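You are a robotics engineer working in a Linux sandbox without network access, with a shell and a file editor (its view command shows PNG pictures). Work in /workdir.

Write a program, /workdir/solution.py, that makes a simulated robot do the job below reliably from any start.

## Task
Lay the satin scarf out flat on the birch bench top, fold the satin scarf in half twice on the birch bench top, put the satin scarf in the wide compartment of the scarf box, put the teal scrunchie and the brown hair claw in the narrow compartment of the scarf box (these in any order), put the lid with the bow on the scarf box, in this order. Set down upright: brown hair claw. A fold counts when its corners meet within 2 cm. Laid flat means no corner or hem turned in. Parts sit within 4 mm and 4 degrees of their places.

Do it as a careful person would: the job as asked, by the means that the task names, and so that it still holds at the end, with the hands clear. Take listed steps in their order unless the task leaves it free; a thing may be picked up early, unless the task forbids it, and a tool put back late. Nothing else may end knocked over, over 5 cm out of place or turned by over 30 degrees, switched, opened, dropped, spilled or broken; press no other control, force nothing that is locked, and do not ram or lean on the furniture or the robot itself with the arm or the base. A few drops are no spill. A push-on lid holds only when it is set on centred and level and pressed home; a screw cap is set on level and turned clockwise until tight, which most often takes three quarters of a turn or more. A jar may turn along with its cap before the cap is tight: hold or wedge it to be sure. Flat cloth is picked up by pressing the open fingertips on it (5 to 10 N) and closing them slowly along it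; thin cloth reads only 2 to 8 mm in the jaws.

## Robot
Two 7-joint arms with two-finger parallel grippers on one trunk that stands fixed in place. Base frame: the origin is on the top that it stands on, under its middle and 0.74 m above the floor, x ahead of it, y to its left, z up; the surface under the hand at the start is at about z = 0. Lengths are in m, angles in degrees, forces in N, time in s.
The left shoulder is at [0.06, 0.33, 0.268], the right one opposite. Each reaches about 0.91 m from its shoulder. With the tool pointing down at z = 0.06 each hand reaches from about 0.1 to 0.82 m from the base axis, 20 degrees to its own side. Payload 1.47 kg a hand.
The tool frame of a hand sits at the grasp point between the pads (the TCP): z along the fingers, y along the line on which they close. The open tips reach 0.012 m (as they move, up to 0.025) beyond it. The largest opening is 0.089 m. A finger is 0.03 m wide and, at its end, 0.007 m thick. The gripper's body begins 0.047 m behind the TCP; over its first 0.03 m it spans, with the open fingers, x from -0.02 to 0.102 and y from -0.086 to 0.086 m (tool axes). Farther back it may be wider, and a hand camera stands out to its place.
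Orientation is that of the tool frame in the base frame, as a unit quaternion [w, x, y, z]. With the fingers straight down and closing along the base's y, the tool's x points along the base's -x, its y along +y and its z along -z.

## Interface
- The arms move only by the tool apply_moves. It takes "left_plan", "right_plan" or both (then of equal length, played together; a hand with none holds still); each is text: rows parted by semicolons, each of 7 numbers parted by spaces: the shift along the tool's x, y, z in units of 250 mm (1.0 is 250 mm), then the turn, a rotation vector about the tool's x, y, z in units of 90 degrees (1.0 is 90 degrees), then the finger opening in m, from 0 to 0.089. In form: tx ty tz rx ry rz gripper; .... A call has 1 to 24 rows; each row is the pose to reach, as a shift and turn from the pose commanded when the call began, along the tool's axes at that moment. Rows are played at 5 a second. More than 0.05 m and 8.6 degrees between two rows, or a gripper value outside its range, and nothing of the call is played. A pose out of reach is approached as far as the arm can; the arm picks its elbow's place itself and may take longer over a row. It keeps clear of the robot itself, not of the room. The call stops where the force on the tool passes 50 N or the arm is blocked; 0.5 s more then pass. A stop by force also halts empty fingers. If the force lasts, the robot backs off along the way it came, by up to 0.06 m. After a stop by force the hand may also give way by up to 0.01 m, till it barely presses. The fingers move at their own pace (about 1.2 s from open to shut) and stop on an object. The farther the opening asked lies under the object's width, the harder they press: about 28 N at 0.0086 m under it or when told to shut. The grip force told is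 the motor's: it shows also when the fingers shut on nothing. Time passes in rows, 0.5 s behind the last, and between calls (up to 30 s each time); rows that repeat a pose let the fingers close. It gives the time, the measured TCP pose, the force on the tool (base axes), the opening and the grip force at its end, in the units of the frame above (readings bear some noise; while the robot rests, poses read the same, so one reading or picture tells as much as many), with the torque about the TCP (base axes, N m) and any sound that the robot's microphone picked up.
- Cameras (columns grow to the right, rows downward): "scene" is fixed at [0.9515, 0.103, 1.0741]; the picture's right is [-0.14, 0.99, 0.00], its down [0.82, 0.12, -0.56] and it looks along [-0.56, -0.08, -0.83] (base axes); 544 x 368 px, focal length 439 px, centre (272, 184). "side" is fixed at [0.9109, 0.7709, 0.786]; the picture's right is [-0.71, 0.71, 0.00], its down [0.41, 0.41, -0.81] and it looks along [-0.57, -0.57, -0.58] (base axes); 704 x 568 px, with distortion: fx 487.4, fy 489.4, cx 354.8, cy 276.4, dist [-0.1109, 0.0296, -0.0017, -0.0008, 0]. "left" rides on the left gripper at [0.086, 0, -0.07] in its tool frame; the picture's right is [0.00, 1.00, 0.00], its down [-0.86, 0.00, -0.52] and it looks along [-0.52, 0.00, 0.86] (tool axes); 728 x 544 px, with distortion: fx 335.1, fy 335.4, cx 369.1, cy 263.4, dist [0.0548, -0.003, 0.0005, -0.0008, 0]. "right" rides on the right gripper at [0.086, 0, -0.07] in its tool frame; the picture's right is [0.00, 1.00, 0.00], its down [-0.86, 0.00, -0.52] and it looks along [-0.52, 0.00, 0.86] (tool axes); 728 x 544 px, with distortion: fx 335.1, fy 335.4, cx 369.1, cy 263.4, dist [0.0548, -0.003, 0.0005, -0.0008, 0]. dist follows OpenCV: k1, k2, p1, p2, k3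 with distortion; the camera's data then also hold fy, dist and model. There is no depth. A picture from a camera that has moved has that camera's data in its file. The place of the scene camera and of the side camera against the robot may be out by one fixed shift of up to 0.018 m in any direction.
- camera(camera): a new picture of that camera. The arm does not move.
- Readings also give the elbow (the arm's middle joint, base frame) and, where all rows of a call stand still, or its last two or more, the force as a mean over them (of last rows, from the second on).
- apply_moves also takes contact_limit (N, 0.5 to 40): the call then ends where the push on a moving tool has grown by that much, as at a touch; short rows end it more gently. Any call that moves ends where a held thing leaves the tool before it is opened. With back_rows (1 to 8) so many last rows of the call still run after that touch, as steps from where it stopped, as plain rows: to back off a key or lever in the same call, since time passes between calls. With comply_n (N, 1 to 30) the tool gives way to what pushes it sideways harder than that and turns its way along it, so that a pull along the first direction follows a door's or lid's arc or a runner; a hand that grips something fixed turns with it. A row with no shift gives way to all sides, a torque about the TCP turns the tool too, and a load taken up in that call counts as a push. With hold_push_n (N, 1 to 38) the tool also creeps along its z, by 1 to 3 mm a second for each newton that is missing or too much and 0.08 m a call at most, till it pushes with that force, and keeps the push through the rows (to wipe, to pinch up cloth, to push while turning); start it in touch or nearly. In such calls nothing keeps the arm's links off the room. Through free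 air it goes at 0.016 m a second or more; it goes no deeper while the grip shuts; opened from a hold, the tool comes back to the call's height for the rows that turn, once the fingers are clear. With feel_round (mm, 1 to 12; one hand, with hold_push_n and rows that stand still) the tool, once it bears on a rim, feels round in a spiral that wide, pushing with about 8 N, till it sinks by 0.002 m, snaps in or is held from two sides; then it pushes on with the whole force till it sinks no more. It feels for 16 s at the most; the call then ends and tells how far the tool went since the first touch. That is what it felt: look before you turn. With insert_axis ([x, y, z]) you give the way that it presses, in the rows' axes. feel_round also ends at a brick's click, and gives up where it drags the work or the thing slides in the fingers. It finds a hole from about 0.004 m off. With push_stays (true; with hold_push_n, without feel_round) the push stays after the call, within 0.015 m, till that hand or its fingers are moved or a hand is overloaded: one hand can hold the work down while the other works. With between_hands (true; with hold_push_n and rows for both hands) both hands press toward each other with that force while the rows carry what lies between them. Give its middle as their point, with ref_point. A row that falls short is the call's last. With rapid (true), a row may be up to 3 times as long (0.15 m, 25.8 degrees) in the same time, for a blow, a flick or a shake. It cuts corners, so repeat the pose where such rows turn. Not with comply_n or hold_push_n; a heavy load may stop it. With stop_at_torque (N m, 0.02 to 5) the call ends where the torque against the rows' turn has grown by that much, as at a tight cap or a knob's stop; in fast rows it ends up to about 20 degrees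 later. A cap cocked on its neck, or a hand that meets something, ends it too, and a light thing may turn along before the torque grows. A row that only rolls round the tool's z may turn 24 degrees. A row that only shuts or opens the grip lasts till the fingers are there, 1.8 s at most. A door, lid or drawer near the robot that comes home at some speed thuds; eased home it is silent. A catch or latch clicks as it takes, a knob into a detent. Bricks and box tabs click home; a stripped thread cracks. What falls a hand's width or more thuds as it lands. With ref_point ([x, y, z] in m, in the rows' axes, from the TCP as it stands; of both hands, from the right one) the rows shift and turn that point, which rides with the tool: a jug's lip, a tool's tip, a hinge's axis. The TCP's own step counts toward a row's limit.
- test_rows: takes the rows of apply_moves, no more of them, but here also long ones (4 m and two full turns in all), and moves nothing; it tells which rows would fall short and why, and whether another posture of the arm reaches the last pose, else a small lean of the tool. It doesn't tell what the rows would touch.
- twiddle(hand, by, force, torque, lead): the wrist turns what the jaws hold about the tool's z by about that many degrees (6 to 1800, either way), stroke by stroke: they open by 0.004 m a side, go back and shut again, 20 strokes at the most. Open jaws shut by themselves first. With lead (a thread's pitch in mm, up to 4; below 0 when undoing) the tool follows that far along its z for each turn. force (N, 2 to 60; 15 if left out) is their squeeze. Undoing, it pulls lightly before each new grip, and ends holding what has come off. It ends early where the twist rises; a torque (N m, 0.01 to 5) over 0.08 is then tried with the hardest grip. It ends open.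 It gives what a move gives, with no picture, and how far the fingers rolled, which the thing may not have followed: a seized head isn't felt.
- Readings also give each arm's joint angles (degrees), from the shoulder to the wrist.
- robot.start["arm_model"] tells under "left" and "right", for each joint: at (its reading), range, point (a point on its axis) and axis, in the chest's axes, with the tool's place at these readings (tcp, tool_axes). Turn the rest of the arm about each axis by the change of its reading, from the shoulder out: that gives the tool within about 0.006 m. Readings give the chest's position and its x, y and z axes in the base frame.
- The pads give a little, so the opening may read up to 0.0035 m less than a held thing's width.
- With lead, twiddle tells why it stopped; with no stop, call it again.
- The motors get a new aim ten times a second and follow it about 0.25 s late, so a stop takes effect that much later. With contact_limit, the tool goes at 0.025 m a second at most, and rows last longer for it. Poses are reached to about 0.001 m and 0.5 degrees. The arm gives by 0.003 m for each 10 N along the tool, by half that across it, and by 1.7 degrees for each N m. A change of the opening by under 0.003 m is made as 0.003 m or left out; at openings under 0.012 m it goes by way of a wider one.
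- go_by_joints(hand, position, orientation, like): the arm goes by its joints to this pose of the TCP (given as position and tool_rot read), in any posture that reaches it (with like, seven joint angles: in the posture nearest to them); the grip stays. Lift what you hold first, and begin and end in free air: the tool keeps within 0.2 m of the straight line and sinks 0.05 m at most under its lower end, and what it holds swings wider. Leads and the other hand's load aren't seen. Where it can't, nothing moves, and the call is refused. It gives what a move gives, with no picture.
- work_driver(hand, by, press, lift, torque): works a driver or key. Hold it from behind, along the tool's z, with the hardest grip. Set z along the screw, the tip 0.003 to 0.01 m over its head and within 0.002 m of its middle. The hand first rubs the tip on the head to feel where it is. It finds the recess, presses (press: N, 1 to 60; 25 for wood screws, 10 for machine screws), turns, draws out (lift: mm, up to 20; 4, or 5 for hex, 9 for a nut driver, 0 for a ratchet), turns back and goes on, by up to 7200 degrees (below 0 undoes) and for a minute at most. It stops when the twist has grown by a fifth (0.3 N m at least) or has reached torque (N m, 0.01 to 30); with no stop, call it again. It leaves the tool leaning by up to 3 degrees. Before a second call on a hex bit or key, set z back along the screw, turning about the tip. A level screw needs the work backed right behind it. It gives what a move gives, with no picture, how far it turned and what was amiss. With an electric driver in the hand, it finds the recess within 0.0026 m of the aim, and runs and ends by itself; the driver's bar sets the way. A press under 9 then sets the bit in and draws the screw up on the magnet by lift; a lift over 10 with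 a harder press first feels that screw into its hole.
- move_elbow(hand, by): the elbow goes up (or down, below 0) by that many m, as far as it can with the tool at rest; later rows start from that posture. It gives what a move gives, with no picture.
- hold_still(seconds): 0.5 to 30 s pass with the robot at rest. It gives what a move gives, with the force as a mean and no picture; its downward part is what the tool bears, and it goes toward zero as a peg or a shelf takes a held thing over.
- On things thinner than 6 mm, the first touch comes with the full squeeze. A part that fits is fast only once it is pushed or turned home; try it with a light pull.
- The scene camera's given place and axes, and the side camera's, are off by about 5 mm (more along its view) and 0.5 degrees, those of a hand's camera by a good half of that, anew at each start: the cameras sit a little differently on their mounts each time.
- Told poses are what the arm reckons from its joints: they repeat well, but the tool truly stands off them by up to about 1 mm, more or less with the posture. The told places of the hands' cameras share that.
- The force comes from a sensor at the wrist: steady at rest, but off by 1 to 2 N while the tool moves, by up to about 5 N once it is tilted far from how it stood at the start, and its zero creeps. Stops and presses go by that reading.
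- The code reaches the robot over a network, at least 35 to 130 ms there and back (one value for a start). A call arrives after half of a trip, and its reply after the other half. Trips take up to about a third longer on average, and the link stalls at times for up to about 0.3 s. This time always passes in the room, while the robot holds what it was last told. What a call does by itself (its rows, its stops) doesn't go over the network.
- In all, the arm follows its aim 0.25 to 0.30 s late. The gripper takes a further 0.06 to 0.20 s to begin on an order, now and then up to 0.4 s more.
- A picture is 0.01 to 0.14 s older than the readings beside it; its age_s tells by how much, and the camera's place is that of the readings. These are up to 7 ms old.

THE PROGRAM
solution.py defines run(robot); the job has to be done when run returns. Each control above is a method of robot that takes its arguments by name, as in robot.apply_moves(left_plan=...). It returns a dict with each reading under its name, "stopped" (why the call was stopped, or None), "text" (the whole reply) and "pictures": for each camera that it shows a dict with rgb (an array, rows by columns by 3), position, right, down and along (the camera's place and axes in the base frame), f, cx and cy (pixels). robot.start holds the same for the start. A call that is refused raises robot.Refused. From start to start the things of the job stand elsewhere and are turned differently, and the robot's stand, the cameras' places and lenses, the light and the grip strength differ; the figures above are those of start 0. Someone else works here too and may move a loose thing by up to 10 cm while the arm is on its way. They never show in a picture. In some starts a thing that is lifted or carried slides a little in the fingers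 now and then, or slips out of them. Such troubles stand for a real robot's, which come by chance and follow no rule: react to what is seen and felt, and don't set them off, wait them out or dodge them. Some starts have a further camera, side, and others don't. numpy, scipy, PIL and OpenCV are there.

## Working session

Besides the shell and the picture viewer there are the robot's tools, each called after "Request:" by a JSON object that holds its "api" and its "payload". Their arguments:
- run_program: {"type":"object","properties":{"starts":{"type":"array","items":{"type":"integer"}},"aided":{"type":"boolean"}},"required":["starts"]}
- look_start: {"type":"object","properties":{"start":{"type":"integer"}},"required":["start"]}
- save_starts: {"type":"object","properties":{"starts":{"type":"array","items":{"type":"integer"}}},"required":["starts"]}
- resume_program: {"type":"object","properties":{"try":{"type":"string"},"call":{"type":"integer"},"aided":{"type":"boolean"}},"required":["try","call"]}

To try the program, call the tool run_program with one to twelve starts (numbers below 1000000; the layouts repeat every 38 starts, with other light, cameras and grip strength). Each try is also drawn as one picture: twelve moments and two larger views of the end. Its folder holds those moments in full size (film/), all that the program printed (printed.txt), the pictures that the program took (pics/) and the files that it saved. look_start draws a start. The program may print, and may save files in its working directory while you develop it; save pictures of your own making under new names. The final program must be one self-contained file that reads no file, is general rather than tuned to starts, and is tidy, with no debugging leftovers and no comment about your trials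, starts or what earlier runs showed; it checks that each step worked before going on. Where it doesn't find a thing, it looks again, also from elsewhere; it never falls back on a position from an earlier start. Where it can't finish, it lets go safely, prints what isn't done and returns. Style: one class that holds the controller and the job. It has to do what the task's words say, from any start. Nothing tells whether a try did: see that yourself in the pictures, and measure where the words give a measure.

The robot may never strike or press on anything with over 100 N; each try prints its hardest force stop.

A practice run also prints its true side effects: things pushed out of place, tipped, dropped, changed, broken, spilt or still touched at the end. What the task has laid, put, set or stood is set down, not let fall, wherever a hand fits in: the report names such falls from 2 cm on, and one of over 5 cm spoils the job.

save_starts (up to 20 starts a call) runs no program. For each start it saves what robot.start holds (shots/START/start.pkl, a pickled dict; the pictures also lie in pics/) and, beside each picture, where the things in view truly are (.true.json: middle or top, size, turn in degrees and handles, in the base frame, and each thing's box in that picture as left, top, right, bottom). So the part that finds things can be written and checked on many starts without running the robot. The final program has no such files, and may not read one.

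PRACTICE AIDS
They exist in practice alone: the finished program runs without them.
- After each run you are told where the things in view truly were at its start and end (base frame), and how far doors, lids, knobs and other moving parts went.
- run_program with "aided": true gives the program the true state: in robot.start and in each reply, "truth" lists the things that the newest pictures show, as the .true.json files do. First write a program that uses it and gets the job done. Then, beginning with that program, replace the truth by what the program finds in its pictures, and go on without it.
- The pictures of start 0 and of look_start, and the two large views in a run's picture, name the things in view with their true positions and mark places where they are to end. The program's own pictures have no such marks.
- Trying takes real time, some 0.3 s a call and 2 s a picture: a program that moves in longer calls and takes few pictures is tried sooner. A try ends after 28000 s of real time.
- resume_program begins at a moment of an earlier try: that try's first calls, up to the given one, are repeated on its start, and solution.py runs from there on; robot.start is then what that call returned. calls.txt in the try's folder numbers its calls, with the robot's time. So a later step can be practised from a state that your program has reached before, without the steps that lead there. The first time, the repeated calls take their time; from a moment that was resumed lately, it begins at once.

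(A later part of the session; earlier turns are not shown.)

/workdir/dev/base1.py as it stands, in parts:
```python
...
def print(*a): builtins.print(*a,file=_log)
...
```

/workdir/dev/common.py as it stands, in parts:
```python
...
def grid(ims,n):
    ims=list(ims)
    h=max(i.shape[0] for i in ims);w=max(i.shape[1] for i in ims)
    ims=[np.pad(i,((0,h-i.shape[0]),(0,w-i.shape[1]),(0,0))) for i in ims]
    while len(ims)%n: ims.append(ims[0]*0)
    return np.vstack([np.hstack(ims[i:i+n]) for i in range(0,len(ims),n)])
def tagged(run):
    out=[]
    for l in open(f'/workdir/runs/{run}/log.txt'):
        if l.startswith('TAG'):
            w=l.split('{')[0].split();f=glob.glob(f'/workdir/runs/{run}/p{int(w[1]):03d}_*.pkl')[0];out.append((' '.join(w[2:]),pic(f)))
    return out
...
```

```bash
cd /workdir/dev; cat src/c_see.py src/e_scarf.py; cat e13.py; cat wrap.py; cat common.py; cat mont.py
```

```text
    # ---- Seeing

    def picture(self, camera):
        return dict(self.robot.camera(camera=camera)["pictures"][camera], camera=camera,
                    gap=self.state.get(camera + "_finger_gap"))

    def lens(self, picture):
        """The camera's place and axes, corrected for how it sits on its mount, and its matrix and distortion."""
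        mount = self.mount[picture["camera"]]
        axes = np.column_stack([picture["right"], picture["down"], picture["along"]])
        matrix = np.array([[picture["f"], 0, picture["cx"]], [0, picture.get("fy", picture["f"]), picture["cy"]],
                           [0, 0, 1]])
        return (picture["position"] + axes @ mount[:3], axes @ cv2.Rodrigues(mount[3:])[0], matrix,
                np.array(picture.get("dist", np.zeros(5)), float))

    def rays(self, picture, pixels):
        """The directions of pixels in the camera's axes."""
        flat = cv2.undistortPoints(np.array(pixels, float).reshape(-1, 1, 2), *self.lens(picture)[2:])[:, 0]
        return np.c_[flat, np.ones(len(flat))]

    def on_level(self, picture, pixels, z=0.0):
        place, axes = self.lens(picture)[:2]
        rays = self.rays(picture, pixels) @ axes.T
        return place[:2] + rays[:, :2] * (z - place[2]) / np.minimum(rays[:, 2:], -0.02)

    def to_pixels(self, picture, places, z=0.0):
        place, axes, matrix, (k1, k2, p1, p2, k3) = self.lens(picture)
        seen = (np.asarray(places) - place[:2]) @ axes[:2] + np.multiply.outer(z - place[2], axes[2])
        x, y = np.moveaxis(seen[..., :2] / np.maximum(seen[..., 2:], 1e-3), -1, 0)
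        square = np.minimum(x * x + y * y, 3)
        gain = 1 + square * (k1 + square * (k2 + square * k3)) + np.clip(2 * p1 * y + 2 * p2 * x, -0.1, 0.1)
        return np.stack([x * gain + p2 * square, y * gain + p1 * square], axis=-1) * matrix.diagonal()[:2] + matrix[:2, 2]

    @staticmethod
    def in_clear_view(picture, pixels):
        """Which pixels lie inside the picture and, for a hand's camera, off its fingers."""
        rows, columns = picture["rgb"].shape[:2]
        x, y, gap = pixels[..., 0], pixels[..., 1], picture["gap"]
        inside = (x > 1) & (x < columns - 2) & (y > 1) & (y < rows - 2)
        if gap is None:
            return inside
        aside, below = np.abs(x - picture["cx"]) / picture["f"], (y - picture["cy"]) / picture["f"]
        fingers = (below > 0.08 + 0.68 * gap) & (aside > 3.4 * gap) & (aside < 4.8 * gap + 1.1 * below)
        return inside & (below < 0.72) & ~fingers

    def sampled(self, picture, image, places, z=0.0):
        """An image's values at a table of places, and which of these are in view."""
        pixels = self.to_pixels(picture, places, z).astype(np.float32)
        seen = self.in_clear_view(picture, pixels)
        return cv2.remap(image.astype(np.float32), pixels, None, cv2.INTER_LINEAR) * seen, seen

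    @staticmethod
    def channels(picture, blur=0.7):
        return cv2.GaussianBlur(picture["rgb"].astype(np.float32), (0, 0), blur).transpose(2, 0, 1)

    def teal(self, picture):
        red, green, blue = self.channels(picture)
        return (np.minimum(green, blue) - red > 0.2 * (green + 15)) & (blue < 1.5 * green)

    def maroon(self, picture):
        red, green, blue = self.channels(picture) + 8
        return (red > 1.2 * green) & (blue > 1.05 * green)

    def brown(self, picture):
        red, green, blue = self.channels(picture) + 8
        mask = ndimage.binary_opening((red > 1.24 * green) & (blue < 0.8 * green) & (red > 2 * blue))
        glint = 2 * int(0.005 * picture["f"] / picture["position"][2]) + 3
        return cv2.morphologyEx(np.uint8(mask), cv2.MORPH_CLOSE, cv2.getStructuringElement(cv2.MORPH_ELLIPSE, (glint, glint)))

    def wood(self, picture):
        red, green, blue = self.channels(picture, 1.2) + 8
        return (red > 0.95 * green) & (red < 1.45 * green) & (blue < 0.905 * green) & (red > 1.12 * blue) & (green > 45)

    @staticmethod
    def blobs(mask):
        found = cv2.findContours(mask.astype(np.uint8), cv2.RETR_EXTERNAL, cv2.CHAIN_APPROX_NONE)[0]
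        return [contour[:, 0] for contour in found if len(contour) > 8]

    @staticmethod
    def area(outline):
        return cv2.contourArea(outline.astype(np.float32))

    def view_pose(self, hand, place, distance, yaws=range(-180, 180, 15)):
        """The easiest pose, and its strain, that shows a place from above in the part of the picture free of fingers."""
        yaws, tilts = np.array(list(itertools.product(yaws, (0, 10, -10, 20, -20))), float).T
        leans = tilts[:, None] * way(self.bearing(hand, place)) + heading(SIGHT[::-2]) * way(yaws)
        poses = np.c_[np.zeros((len(yaws), 3)), yaws, leans]
        poses[:, :3] = np.r_[place, 0] - self.rotation(poses).apply(CAMERA + distance * SIGHT)
        poses[:, 3] = self.bearing(hand, poses) + wrap(yaws - self.bearing(hand, poses))
        shape = self.arm_shape(hand, poses)
        strain = (shape[2] + self.crowding(shape, self.resting_shape(OTHER[hand])) + 0.1 * np.abs(tilts)
                  + 0.002 * np.abs(poses[:, 3] - self.aim[hand][3]) + self.unrest * self.chance.random(len(poses)))
        return strain.min(), poses[strain.argmin()]

    def look_down(self, place, distance, hands=HANDS):
        views = {hand: self.view_pose(hand, place, distance) for hand in hands}
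        hand = min(views, key=lambda name: views[name][0])
        self.travel({hand: views[hand][1]})
        return self.picture(hand)

    # ---- The scarf as it lies

    def scarf_in(self, picture, z=0.001):
        """The outline of the largest teal patch, anticlockwise in steps of 2 mm, and whether all of it is in view."""
        mask = np.uint8(self.teal(picture))
        if "scrunchie" in self.places:
            ring = self.places["scrunchie"][:2] + 0.034 * way(np.arange(0, 360, 20))
            pixels = np.vstack([self.to_pixels(picture, ring, z) for z in (0.005, 0.022)])
            cv2.fillConvexPoly(mask, cv2.convexHull(np.int32(np.clip(pixels, -999, 9999))), 0)
        patches = [(self.on_level(picture, blob, z), blob) for blob in self.blobs(mask)]
        patches = [patch for patch in patches if self.behind_edge(patch[0].mean(axis=0)) > 0]
        outline, blob = max(patches, key=lambda patch: self.area(patch[0]), default=(None, None))
        if outline is None or self.area(outline) < 0.008:
            return None, False
        if cv2.contourArea(outline.astype(np.float32), oriented=True) < 0:
            outline = outline[::-1]
        outline = ndimage.gaussian_filter1d(outline, 1.0, axis=0, mode="wrap")
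        outline = np.vstack([outline, outline[0]])
        run = np.r_[0, np.cumsum(length(np.diff(outline, axis=0)))]
        outline = np.column_stack([np.interp(np.arange(0, run[-1], 0.002), run, axis) for axis in outline.T])
        return outline, self.in_clear_view(picture, blob).all()

    def look_at_scarf(self):
        for _ in range(4):
            picture = self.look_down(self.scarf_place, 0.59)
            outline, whole = self.scarf_in(picture)
            if outline is None:
                self.travel({})
                picture = self.picture("scene")
                outline = self.scarf_in(picture)[0]
            if outline is not None:
                self.scarf_place = np.array(cv2.minEnclosingCircle(outline.astype(np.float32))[0])
            if whole:
                break
        if outline is None:
            raise Unfinished("the scarf is nowhere to be seen")
        self.spot("box", picture)
        return outline, picture

    def tips_of(self, outline, picture):
        """The outline's points as (doubt, index, place, way inward); a bare corner of one layer has little doubt."""
        def angles(span):
            ahead, behind = np.roll(outline, -span, axis=0) - outline, np.roll(outline, span, axis=0) - outline
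            return np.degrees(np.arctan2(cross(ahead, behind), dot(ahead, behind))) % 360

        close, middle, wide = angles(4), angles(9), angles(20)
        shade = np.log(self.channels(picture, 0.8)[1] + 10)
        creases = np.hypot(*np.gradient(shade))
        tips = []
        for index in np.flatnonzero((close == ndimage.minimum_filter1d(close, 11, mode="wrap")) & (middle < 150)):
            around = np.roll(outline, -index, axis=0) - outline[index]
            ahead, behind = unit(around[15]), unit(around[-15])
            inward = way(heading(ahead) + (heading(behind) - heading(ahead)) % 360 / 2)
            crooked = np.abs(cross(ahead, around[:22])).max() + np.abs(cross(behind, around[-21:])).max()
            fan = outline[index] + np.arange(0.012, 0.05, 0.002)[:, None, None] * way(
                heading(inward) + np.linspace(-0.3, 0.3, 15) * min(wide[index], 120))
            x, y = self.to_pixels(picture, fan.reshape(-1, 2)).T
            creased = np.percentile(ndimage.map_coordinates(creases, [y, x], order=1), 97)
            doubt = (over(abs(middle[index] - 92), 6) / 20 + over(abs(wide[index] - 88), 8) / 25
                     + over(close[index], 108) / 15 + over(crooked, 0.005) / 0.01 + over(creased, 0.04) / 0.06)
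            tips.append((doubt, index, outline[index] - 0.002 * inward, inward))
        return sorted(tips, key=lambda tip: tip[0])

    @staticmethod
    def corners_of(outline):
        """The four corners of a roughly oblong outline, anticlockwise."""
        turn = cv2.minAreaRect(outline.astype(np.float32))[2]
        return np.array([outline[np.argmax(outline @ out)] + 0.002 * out for out in way(turn + np.arange(45, 360, 90))])

    def lies_flat(self, outline):
        corners = self.corners_of(outline)
        sides = length(corners - np.roll(corners, 1, axis=0))
        diagonals = length(corners[:2] - corners[2:])
        return (self.area(outline) > 0.962 * SCARF**2 and sides.min() > SCARF - 0.019
                and diagonals.min() > SCARF * 2**0.5 - 0.026)


JOB=[]
def mm(v): return str(np.int32(np.round(np.array(v)*1e3)).tolist()).replace(',','')
class Dev(ScarfJob):
    def tc(s): return np.array(s.robot.T['satin scarf']['own_corners'])
    def errs(s): return np.sort([length(a-b) for a,b in itertools.combinations(s.tc(),2)])
    def snap(s,tag,u):
        C=s.tc()[s.I,:2];C=C-C.mean(0);log('SNAP',tag,mm(C@u),mm(C@leftward(u)),'z',mm(s.robot.T['satin scarf']['top_z']))
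    def lies_flat(s,o):
        log('flat?',round(s.area(o)/.1225,2));r=super().lies_flat(o)
        if not r and s.robot.t>170: raise Unfinished('cap')
        return r
    def withdraw(s,g): log('NOTE wd#%d'%s.robot.n,*[h for h in HANDS if s.wound_up(h)]);super().withdraw(g)
    def pinch(s,poses,*a,**k):
        r=super().pinch(poses,*a,**k)
        if len(r)<len(poses) or 'push' in k: log('HELD',*['%.1f'%(s.gap(h)*1e3) for h in poses])
        return r
    def close(s,tag,d=.22): s.look_down(s.robot.T['satin scarf']['centre'][:2],d);log('TAG',s.robot.n,tag)
    def let_go(s,*a):
        if hasattr(s,'I'): s.picture('scene');log('TAG',s.robot.n,'down')
        super().let_go(*a)
    def fold_over(s,corners,layers):
        c,P,lay=s.plan_fold(corners,layers);u=way(heading(lay.ahead)-lay.turn);C=s.tc()[:,:2];C=C-C.mean(0);top=C@u<0
        if layers==1: s.I=np.argsort(2*(C@leftward(u)>0)+~top);s.tops=top
        else: s.I=np.argsort(2*~top+(s.tops!=top))
        M=np.mean([p[:2] for p in P.values()],0)
        log('FOLD',layers,'t=%.0f #%d'%(s.robot.t,s.robot.n),int(heading(lay.ahead)),int(lay.turn),'%.1f'%c,'off',mm((M-s.tc()[:,:2].mean(0))@u));s.snap('flat',u)
        if layers==2 and s.one:
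            c,P,lay=min((s.plan_carry({h:(M,u)},[(0,lay)]) for h in HANDS),key=lambda p:p[0]);s.fold_way=-lay.ahead
            if s.pinch(P,BITE,push=11): s.carry(P,lay)
        else: super().fold_over(corners,layers)
    def is_folded(s,o,n):
        r=super().is_folded(o,n);c=s.corners_of(o)
        if n: log('ERR',n,r,mm(s.errs()[[1,5][n-1]]),mm(length(c-np.roll(c,1,0))),round(s.area(o)*2**n/.1225,2));return s.errs()[[1,5][n-1]]<.06
        return r
    def fold(s,o,n):
        try: return super().fold(o,n)
        finally: s.snap('free',s.fold_way);s.close('fold%d'%n,.32-.05*n)
    def xfer(s,v,box):
        outline=s.look_at_scarf()[0];corners=s.corners_of(outline);sides=np.roll(corners,-1,axis=0)-corners;inward=s.fold_way
        if v==2: inward=leftward(inward)*np.sign(leftward(inward)@(s.tc()[:,:2].mean(0)-corners.mean(0)))
        edge=np.argmax(leftward(sides)@inward);u=leftward(unit(sides[edge]));M=corners[edge]+sides[edge]/2
        depth,bite,sw=((.03,.04,1),(.045,.04,1),(.03,.04,1),(.035,.036,0))[v]
        mid,tn=(s.in_box(WIDE_MIDDLE),s.places['box'][3]) if box else (s.work_place,s.work_turn)
        lays=[(.003*abs(wrap(heading(-a)-heading(u))),Lay(mid+.066*a,a,wrap(heading(-a)-heading(u)),.155,.23,.007*box,10)) for a in way(tn+np.arange(0,360,90))]
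        c,poses,lay=s.plan_carry({'left':(M+depth*u,u)},lays);log('XFER',v,box,'#%d'%s.robot.n,round(float(c),1),int(lay.turn));s.snap('before',u)
        if s.pinch(poses,bite,floor=.001,sweep=u*sw,push=10):
            s.carry(poses,lay,opening=.016);s.fold_way=way(heading(s.fold_way)+lay.turn);u=-lay.ahead
        s.close('xfer%d'%v);s.snap('after',u);log('ERR 3',mm(s.errs()[5]))
def main(robot,start):
    j=Dev(robot);JOB.append(j);k=start//38;j.one=k%2;FOLD_INSET[1]=(.03,.06)[k//2%2]
    j.survey()
    for _ in range(3):
        if j.attempt(j.make_room) is None: break
    j.fold(j.fold(j.lay_flat(),1),2);j.xfer(k%4,0)
    if j.errs()[5]<.05: j.xfer((k+1+k//4)%4,1)

import os,re,time,pickle,traceback,builtins
_log=open('log.txt','w',buffering=1)
def log(*a):
    builtins.print(*[np.round(x,3).tolist() if isinstance(x,(np.ndarray,float)) else x for x in a],file=_log)
class Spy:
    def __init__(s,robot):
        s.r=robot;s.start=dict(robot.start);s.Refused=robot.Refused;s.n=0;s.T={};s.t0=time.time();s.note(s.start)
        if 'left_position' not in s.start: s.start.update(robot.hold_still(seconds=.5))
        s.start.setdefault('arm_model',{'left':{'point':[[.06,.33,0]]},'right':{'point':[[.06,-.33,0]]}})
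        s.t=s.start['time_s'];s.last=s.start
    def note(s,r):
        for t in r.get('truth',[]): s.T[t['name']]=t
    def camera(s,camera):
        r=s.r.camera(camera=camera);s.n+=1;s.note(r);p=dict(r['pictures'][camera],camera=camera,gap=s.last.get(camera+'_finger_gap'),truth=dict(s.T))
        cv2.imwrite('p%03d_%s.png'%(s.n,camera),p.pop('rgb')[...,::-1]);pickle.dump(p,open('p%03d_%s.pkl'%(s.n,camera),'wb'))
        t=s.T.get('satin scarf',{})
        log('  pic',s.n,camera,t.get('own_corners'),t.get('lies_open'),t.get('top_z'));return r
    def __getattr__(s,name):
        def call(**k):
            w=time.time();r=getattr(s.r,name)(**k);s.n+=1
            if 'time_s' in r:
                hs=[h for h in HANDS if h+'_plan' in k] or HANDS
                log('    #%d %s rows %d %s t=%.0f dt=%.1f w=%.0f'%(s.n,name[:5],k.get(hs[0]+'_plan','').count(';')+1,{a:b for a,b in k.items() if 'plan' not in a} or '',r['time_s'],r['time_s']-s.t,time.time()-w),
                    *['|%s %s F%s gap %s/%s J%s'%(h[0],np.round(r[h+'_position'],3).tolist(),r[h+'_wrist_force'],r[h+'_finger_gap'],r[h+'_finger_force'],np.int32(r[h+'_joint angles']).tolist()) for h in hs])
                s.t=r['time_s'];s.last=r
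                x=[l for l in r['text'].split('\n') if not re.match(r'(left_|right_|chest|time_s|left joints|right joints)',l)]
                if x: log('   !',s.n,' / '.join(x)[:260])
            return r
        return call
def traced(cls,names):
    for n in names:
        def mk(f,n):
            def g(self,*a,**k):
                log('>',n,'#%d'%self.robot.n);r=f(self,*a,**k)
                if r is not None and len(repr(r))<200: log('<',n,r)
                return r
            return g
        if hasattr(cls,n): setattr(cls,n,mk(getattr(cls,n),n))
def run(robot):
    start=int(re.findall(r'start(\d+)',os.getcwd())[0]);spy=Spy(robot)
    try: main(spy,start)
    except Exception: log('CRASH',traceback.format_exc());builtins.print('crash')
    log('END t=%.0f wall=%.0f'%(spy.t,time.time()-spy.t0))
import pickle,numpy as np,json,sys,cv2,glob
def load(s):
    d=pickle.load(open(f'/workdir/shots/{s}/start.pkl','rb'))
    T={}
    for f in glob.glob(f'/workdir/shots/{s}/pics/*.true.json'):
        for t in json.load(open(f))['things']: T[t['name']]=t
    return d,T
def grid(ims,n):
    ims=list(ims)
    h=max(i.shape[0] for i in ims);w=max(i.shape[1] for i in ims)
    ims=[np.pad(i,((0,h-i.shape[0]),(0,w-i.shape[1]),(0,0))) for i in ims]
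    while len(ims)%n: ims.append(ims[0]*0)
    return np.vstack([np.hstack(ims[i:i+n]) for i in range(0,len(ims),n)])
def tagged(run):
    out=[]
    for l in open(f'/workdir/runs/{run}/log.txt'):
        if l.startswith('TAG'):
            w=l.split('{')[0].split();f=glob.glob(f'/workdir/runs/{run}/p{int(w[1]):03d}_*.pkl')[0];out.append((' '.join(w[2:]),pic(f)))
    return out
def pic(f):
    p=pickle.load(open(f,'rb'));p['rgb']=cv2.imread(f[:-3]+'png')[...,::-1].copy();p['file']=f;p.setdefault('gap',.088);return p
S18=(0,7,8,14,16,17,21,23,24,26,27,86)
import sys,glob,os
from common import *
# mont.py rundir ncols scale patterns...
d,n,s=sys.argv[1],int(sys.argv[2]),float(sys.argv[3])
fs=[f for p in sys.argv[4:] for f in sorted(glob.glob(f'/workdir/runs/{d}*/{p}')) if f.endswith(('.png','.jpg'))]
ims=[]
for f in fs:
    im=cv2.imread(f);k=s if s<10 else s/im.shape[1];im=cv2.resize(im,None,fx=k,fy=k,interpolation=cv2.INTER_AREA if k<1 else cv2.INTER_CUBIC);cv2.putText(im,f.split('/')[3]+' '+os.path.basename(f)[:-4],(3,14),0,.45,(0,0,255),1);ims.append(im)
g=grid(ims,n);cv2.imwrite('/workdir/dev/m.png',g);print(len(fs),g.shape)
```

```bash
cd /workdir; ls runs/ | grep 021; ls runs/021_start307 runs/021_start307/pics | head -80; cat dev/sm.sh dev/lg.sh dev/mk.sh
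```

```text
021_start160
021_start174
021_start200
021_start211
021_start242
021_start246
021_start283
021_start294
021_start307
021_start316
021_start369
021_start403
runs/021_start307:
calls.txt
film
film.png
log.txt
p001_scene.pkl
p001_scene.png
p004_left.pkl
p004_left.png
p006_left.pkl
p006_left.png
p008_right.pkl
p008_right.png
p010_right.pkl
p010_right.png
p012_left.pkl
p012_left.png
p015_left.pkl
p015_left.png
p017_right.pkl
p017_right.png
p020_right.pkl
p020_right.png
p022_right.pkl
p022_right.png
p024_right.pkl
p024_right.png
p039_left.pkl
p039_left.png
p061_right.pkl
p061_right.png
p072_scene.pkl
p072_scene.png
p075_right.pkl
p075_right.png
p077_right.pkl
p077_right.png
p089_right.pkl
p089_right.png
p101_right.pkl
p101_right.png
p113_right.pkl
p113_right.png
p115_right.pkl
p115_right.png
pics
printed.txt
solution.py

runs/021_start307/pics:
000_left.json
000_left.png
000_right.json
000_right.png
000_scene.json
000_scene.png
000_side.json
000_side.png
001_scene.json
001_scene.png
004_left.json
004_left.png
007_left.json
007_left.png
009_right.json
009_right.png
011_right.json
011_right.png
014_left.json
014_left.png
017_left.json
017_left.png
020_right.json
020_right.png
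023_right.json
023_right.png
026_right.json
026_right.png
028_right.json
028_right.png
#!/bin/bash
for d in /workdir/runs/$1*; do echo -n "== $(basename $d)"; grep -E '^(SNAP|STEP|WORK|FOLD|OFF|XFER|LID|SHAKE|NOTE|flat\?|ERR|HELD|END|CRASH|\w+Error)|left the tool|blocked|other arm|out of reach|leant' $d/log.txt | grep -vE "${2:-^zzz}" | sed -E 's/flat\? ([0-9.]+).*/A\1/; s/ *! ([0-9]+).*leant.*/LEANT#\1/; s/ *! ([0-9]+).*stopped in row ([0-9]+) \((.).*left the tool.*/LOST\3#\1/; s/ *! ([0-9]+).*other arm.*/MEET#\1/; s/ *! ([0-9]+).*out of reach.*/REACH#\1/;  s/ *! ([0-9]+).*blocked.*/BLOCK#\1/; s/^(FOLD|XFER)/@\1/; s/^SNAP //; s/^OFF //; s/^STEP (survey|make_room|put_in_narrow \w+) ok.*/|/; s/^STEP/|/; s/0\.([0-9])/.\1/g' | tr '\n' ' ' | sed 's/@/\n /g; s/, /,/g; s/\] \[/][/g'; echo; done
#!/bin/bash
# lg.sh run from to
awk -v a=$2 -v b=$3 '/^    #/{n=substr($1,2)+0} n>=a&&n<=b' /workdir/runs/$1/log.txt | sed -E 's/ J\[[^]]*\]//g; s/, /,/g; s/ apply rows/ r/; s/ dt=[0-9.]+ w=[0-9]+//; s/^ +//' | cut -c1-${4:-200}
#!/bin/bash
# mk.sh experiment.py : dev build;  mk.sh : final build
cd /workdir
if [ -z "$1" ]; then cat dev/src/*.py > solution.py; else cat dev/src/*.py dev/wrap.py dev/$1 > solution.py; fi
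cat dev/src/*.py > dev/job.py; python3 -m py_compile solution.py && rm -rf __pycache__; date
```

```bash
cd /workdir/dev; cat > tg.py <<'E'
import sys
from common import *
# tg.py runprefix tagprefix ncols width
ims=[]
for d in sorted(glob.glob(f'/workdir/runs/{sys.argv[1]}*')):
    r=d.split('/')[-1]
    for tag,p in tagged(r):
        if any(tag.startswith(t) for t in sys.argv[2].split(',')):
            im=p['rgb'][...,::-1].copy();k=float(sys.argv[4])/im.shape[1];im=cv2.resize(im,None,fx=k,fy=k,interpolation=cv2.INTER_AREA)
            cv2.putText(im,r[4:]+' '+tag,(3,14),0,.5,(0,0,255),1);ims.append(im)
g=grid(ims,int(sys.argv[3]));cv2.imwrite('m.png',g);print(len(ims),g.shape)
E
python3 tg.py 021 fold1 4 450; ./sm.sh 021 'out of reach, approached as far as the arm can: row 1( /|$)'
```

```text
11 (1008, 1800, 3)
== 021_start160A.26 A.86 A.99 
 FOLD 1 t=136 #79 -29 0 2.1 off 4 flat [-177 171 -166 171][-173 -169 175 167] z 8 HELD 2.0 2.0 ERR 1 True 9 [168 350 173 359] 1.0 free [8 3 -2 -8][176 169 -172 -173] z 13 
 FOLD 2 t=163 #94 -120 0 6.0 off -3 flat [-172 -173 169 177][0 5 0 -5] z 13 HELD 3.2 2.9 ERR 2 True 13 [165 169 171 179] 1.0 free [-2 -1 5 -2][0 2 -7 4] z 19 
 XFER 0 0 #112 .1 -3 before [-2 -1 5 -2][1 2 -7 4] z 19 HELD 2.3 after [-13 5 9 -1][4 -2 -6 4] z 28 ERR 3 25 
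 XFER 2 1 #128 .3 84 before [4 -2 -6 4][13 -5 -9 1] z 28 HELD 2.0 after [-48 -58 50 56][-55 -76 68 63] z 56 ERR 3 180 END t=243 wall=1100 
== 021_start174A.38 A.93 A.99 
 FOLD 1 t=130 #74 -45 -3 .4 off -2 flat [-169 172 -173 171][-174 -171 175 171] z 8 HELD 2.1 2.1 ERR 1 True 35 [177 347 160 353] 1.02 free [3 9 10 -22][184 165 -167 -182] z 23 
 FOLD 2 t=155 #89 45 0 4.0 off -6 flat [-184 -165 182 167][1 7 -20 12] z 23 HELD 2.1 2.1 NOTE wd#99 ERR 2 False 355 [181 333 168 348] 1.99 ERR 1 False 39 [181 333 168 348] 1.0 
 FOLD 2 t=176 #102 45 0 2.3 off -5 flat [-174 -168 180 162][6 0 -20 14] z 22 HELD 2.1 1.7 NOTE wd#112 ERR 2 False 347 [179 323 170 347] 1.95 ERR 1 False 35 [179 323 170 347] .97 
 FOLD 2 t=200 #117 45 1 2.3 off -3 flat [-167 -169 178 159][7 -4 -17 13] z 22 HELD 2.1 1.7 NOTE wd#126 ERR 2 False 341 [180 314 173 342] 1.93 ERR 1 False 35 [180 314 173 342] .96 free [160 168 -172 -156][-21 -6 29 -2] z 22 CRASH Traceback (most recent call last): END t=224 wall=880 
== 021_start200A.35 A.76 A.98 
 FOLD 1 t=110 #69 -90 0 .6 off 0 flat [-170 172 -173 170][-175 -170 174 171] z 13 HELD 1.9 1.9 NOTE wd#82 ERR 1 True 29 [180 348 176 346] 1.03 free [9 -20 18 -6][174 178 -179 -172] z 18 
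 FOLD 2 t=143 #88 0 -1 4.1 off 1 flat [-174 -178 172 180][12 -17 -10 14] z 18 HELD 1.9 ERR 2 False 255 [169 209 74 313] 1.29 ERR 1 False 198 [169 209 74 313] .64 free [20 103 -142 19][-77 111 41 -74] z 39 CRASH Traceback (most recent call last): END t=169 wall=735 
== 021_start211A.31 A.61 A.74 A.91 A.97 
 FOLD 1 t=178 #100 -45 0 .1 off 1 flat [-166 172 -175 170][-173 -168 170 170] z 11 HELD 1.7 1.7 ERR 1 True 9 [173 342 167 353] .98 free [-1 -4 7 -1][174 170 -171 -173] z 13 
 FOLD 2 t=203 #115 45 0 3.1 off -3 flat [-174 -170 172 171][2 -1 -4 4] z 13 HELD 2.4 ERR 2 True 139 [173 176 169 175] 1.02 ERR 1 False 22 [173 176 169 175] .51 free [39 39 23 -100][0 10 -15 6] z 27 CRASH Traceback (most recent call last): ValueError: min() iterable argument is empty END t=228 wall=1067 
== 021_start242A.32 A.79 A.99 
 FOLD 1 t=134 #77 -135 0 1.0 off 0 flat [-169 175 -177 172][-172 -174 172 174] z 7 HELD 2.0 2.0 ERR 1 True 12 [343 168 356 174] 1.01 free [-3 1 6 -5][175 174 -172 -176] z 17 
 FOLD 2 t=157 #91 -45 0 4.0 off -3 flat [-175 -174 176 172][-2 3 -6 5] z 17 HELD 2.8 1.6 NOTE wd#101 ERR 2 False 343 [340 166 351 173] 1.97 ERR 1 True 5 [340 166 351 173] .98 
 FOLD 2 t=180 #104 -45 -2 4.5 off -2 flat [-170 -172 171 171][-2 0 -1 4] z 18 HELD 3.2 1.6 NOTE wd#112 ERR 2 False 345 [342 167 350 173] 1.96 ERR 1 True 5 [342 167 350 173] .98 
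 FOLD 2 t=200 #115 -45 -1 4.4 off 0 flat [-170 -172 171 172][-2 -1 -1 3] z 19 HELD 3.6 2.0 NOTE wd#123 ERR 2 False 339 [337 166 350 174] 1.95 ERR 1 True 5 [337 166 350 174] .97 free [167 170 -168 -169][3 3 -1 -5] z 18 CRASH Traceback (most recent call last): END t=225 wall=926 
== 021_start246A.28 A.35 A.68 A.83 A.99 
 FOLD 1 t=199 #112 90 5 2.4 off -1 flat [-178 175 -168 171][-172 -174 173 173] z 8 HELD 1.6 1.6 ERR 1 True 14 [356 165 345 172] .99 free [9 -2 -5 -3][170 179 -175 -173] z 19 
 FOLD 2 t=229 #129 0 1 4.5 off -3 flat [-175 -173 179 170][1 -1 6 -5] z 19 HELD 1.6 2.1 ERR 2 False 346 [344 163 343 164] 1.94 ERR 1 True 16 [344 163 343 164] .97 
 FOLD 2 t=248 #141 0 1 4.5 off -1 flat [-165 -171 175 161][2 4 1 -7] z 19 HELD 2.3 2.3 ERR 2 False 345 [163 336 156 344] 1.9 ERR 1 False 28 [163 336 156 344] .95 
 FOLD 2 t=268 #153 0 0 4.5 off -3 flat [-151 -174 171 153][-7 8 5 -5] z 26 HELD 2.3 2.9 ERR 2 False 349 [161 336 155 347] 1.92 ERR 1 False 27 [161 336 155 347] .96 free [153 175 -174 -155][10 -4 -9 2] z 28 CRASH Traceback (most recent call last): END t=289 wall=1239 
== 021_start283A.33 A.94 A.98 
 FOLD 1 t=127 #72 -59 0 1.6 off -1 flat [-174 173 -171 171][-171 -176 171 175] z 10 HELD 1.5 1.5 ERR 1 False 14 [167 352 159 357] .99 free [2 -6 0 4][169 179 -176 -172] z 17 
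 FOLD 2 t=153 #88 -149 -1 1.8 off -1 flat [-176 -172 180 169][4 -1 3 -5] z 17 HELD 1.9 ERR 2 True 61 [168 172 171 177] 1.02 ERR 1 False 42 [168 172 171 177] .51 free [13 21 1 -35][12 -28 24 -8] z 34 CRASH Traceback (most recent call last): ValueError: min() iterable argument is empty END t=177 wall=735 
== 021_start294A.3 A.97 
 FOLD 1 t=104 #64 90 -3 2.4 off -1 flat [-176 174 -169 170][-174 -168 175 167] z 13 HELD 1.9 1.9 ERR 1 True 7 [355 163 347 171] .99 free [5 1 0 -6][176 170 -173 -174] z 18 
 FOLD 2 t=134 #80 0 0 4.3 off 1 flat [-173 -174 170 176][-1 5 0 -4] z 18 HELD 1.5 ERR 2 False 217 [128 259 156 200] 1.34 ERR 1 False 163 [128 259 156 200] .67 free [2 107 -109 0][64 -79 -55 69] z 37 CRASH Traceback (most recent call last): END t=160 wall=685 
== 021_start307A.29 A.7 A.99 
 FOLD 1 t=100 #61 -90 1 1.2 off 0 flat [-175 171 -170 175][-173 -175 173 175] z 9 HELD 1.6 1.6 ERR 1 True 11 [348 174 354 173] 1.0 free [8 -3 -2 -3][174 176 -177 -174] z 14 
 FOLD 2 t=130 #77 0 1 3.7 off 1 flat [-174 -176 174 177][4 -7 1 2] z 14 HELD 2.4 1.6 ERR 2 False 341 [338 174 345 173] 1.93 ERR 1 True 7 [338 174 345 173] .97 
 FOLD 2 t=145 #89 0 0 3.6 off 1 flat [-169 -170 171 169][3 -4 0 2] z 15 HELD 2.7 1.9 ERR 2 False 342 [338 174 344 173] 1.93 ERR 1 True 7 [338 174 344 173] .97 
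 FOLD 2 t=163 #101 0 0 3.6 off 1 flat [-171 -170 172 169][3 -4 0 2] z 15 HELD 2.4 1.9 ERR 2 False 339 [333 175 345 172] 1.92 ERR 1 False 7 [333 175 345 172] .96 free [168 169 -170 -168][-4 3 2 0] z 15 CRASH Traceback (most recent call last): END t=181 wall=873 
== 021_start316A.26 A.56 A.96 A.95 NOTE wd#118 right A.98 
 FOLD 1 t=208 #122 45 -2 .7 off 3 flat [-169 163 -169 175][-174 -171 172 173] z 18 HELD 1.9 1.9 ERR 1 True 10 [354 166 343 170] .98 free [8 2 -2 -7][174 173 -172 -174] z 12 
 FOLD 2 t=232 #138 135 1 3.9 off 1 flat [-174 -173 175 172][2 -3 -2 3] z 12 HELD 3.1 2.9 NOTE wd#152 ERR 2 True 18 [181 174 173 171] 1.03 free [-1 4 5 -9][-4 3 6 -5] z 17 
 XFER 0 0 #160 .3 -92 before [-1 5 5 -9][-4 2 6 -5] z 17 HELD 3.1 after [2 3 3 -8][1 -2 3 -2] z 19 ERR 3 12 
 XFER 3 1 #176 .1 12 before [2 3 3 -8][0 -2 3 -1] z 19 HELD .7 after [1 3 3 -7][0 -2 3 -1] z 19 ERR 3 12 END t=311 wall=1321 
== 021_start369A.39 A.71 A.96 A.98 
 FOLD 1 t=162 #95 -90 2 .6 off 0 flat [-172 166 -168 174][-173 -173 172 174] z 8 HELD 1.5 2.0 ERR 1 True 8 [170 345 168 354] .98 free [3 -5 0 2][173 174 -174 -174] z 13 
 FOLD 2 t=194 #113 0 0 4.0 off 3 flat [-174 -174 174 173][3 -5 2 0] z 13 HELD 1.5 ERR 2 False 196 [105 262 200 201] 1.28 ERR 1 False 122 [105 262 200 201] .64 free [-1 89 -79 -10][-66 15 114 -64] z 53 CRASH Traceback (most recent call last): END t=220 wall=929 
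== 021_start403A.3 A.35 A.87 A.41 A.56 CRASH Traceback (most recent call last): END t=171 wall=763 
```

View /workdir/dev/m.png

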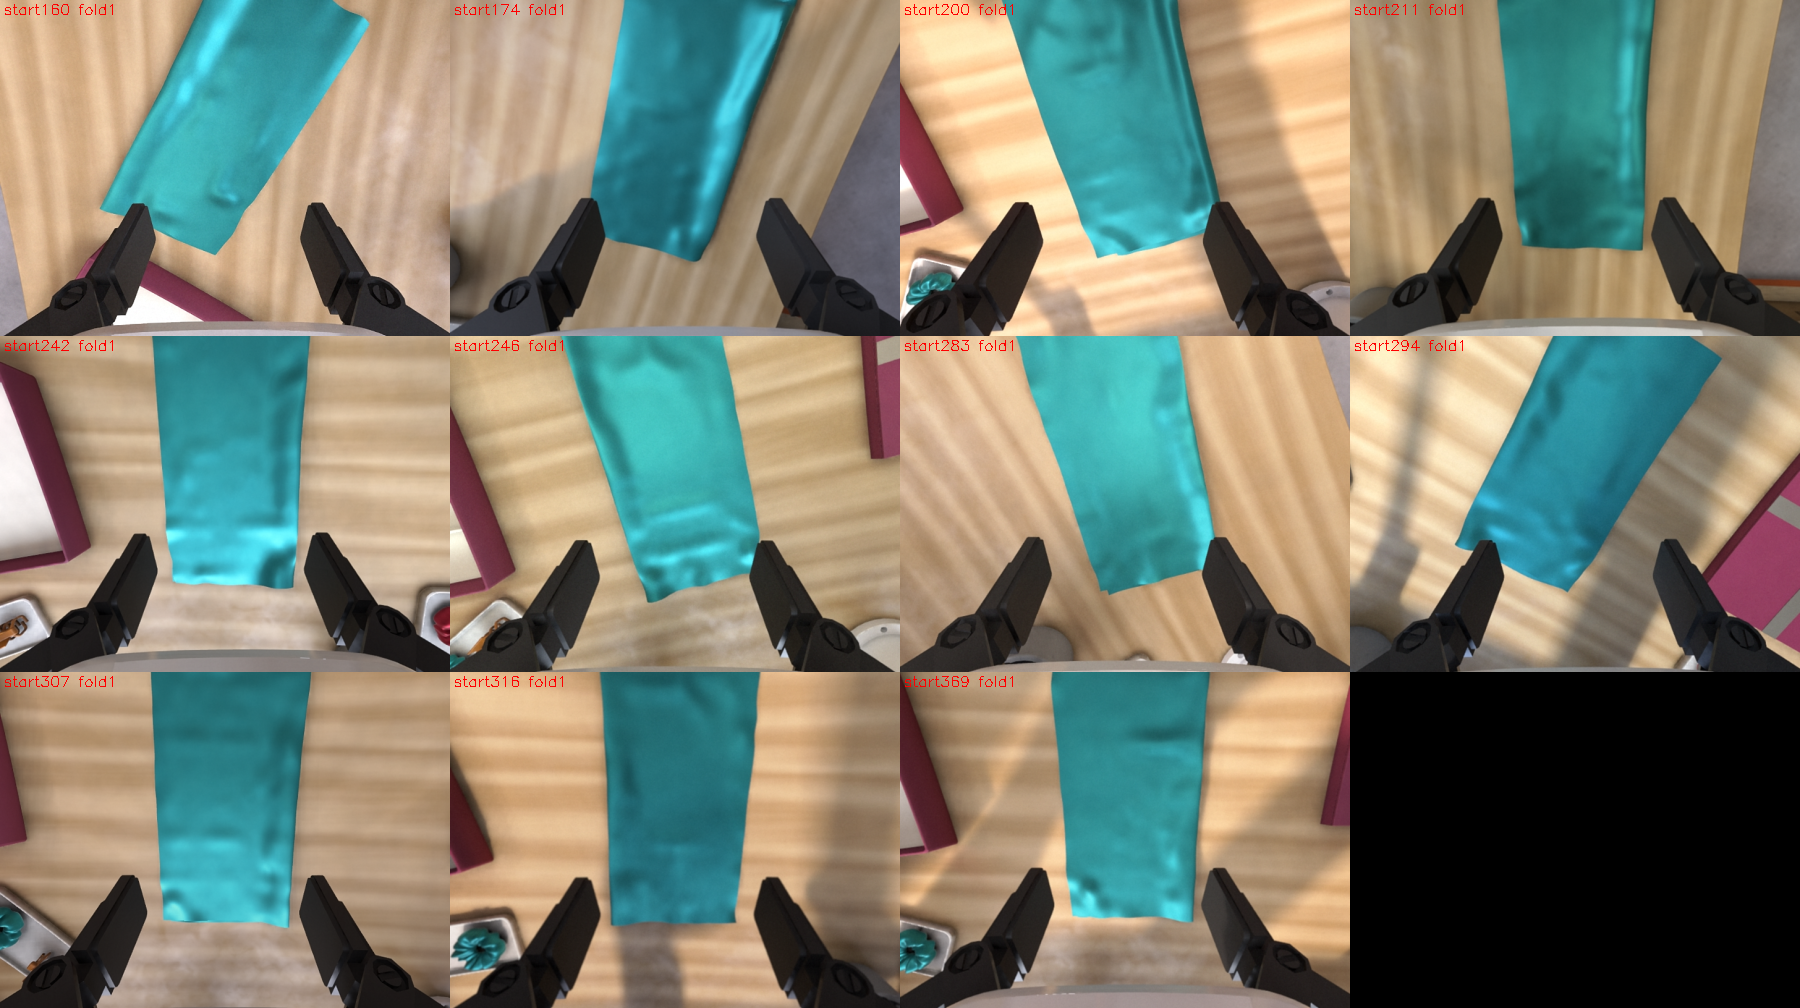

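```bash
cd /workdir/dev; python3 tg.py 021 fold2,xfer 4 450
```

```text
15 (1344, 1800, 3)
```

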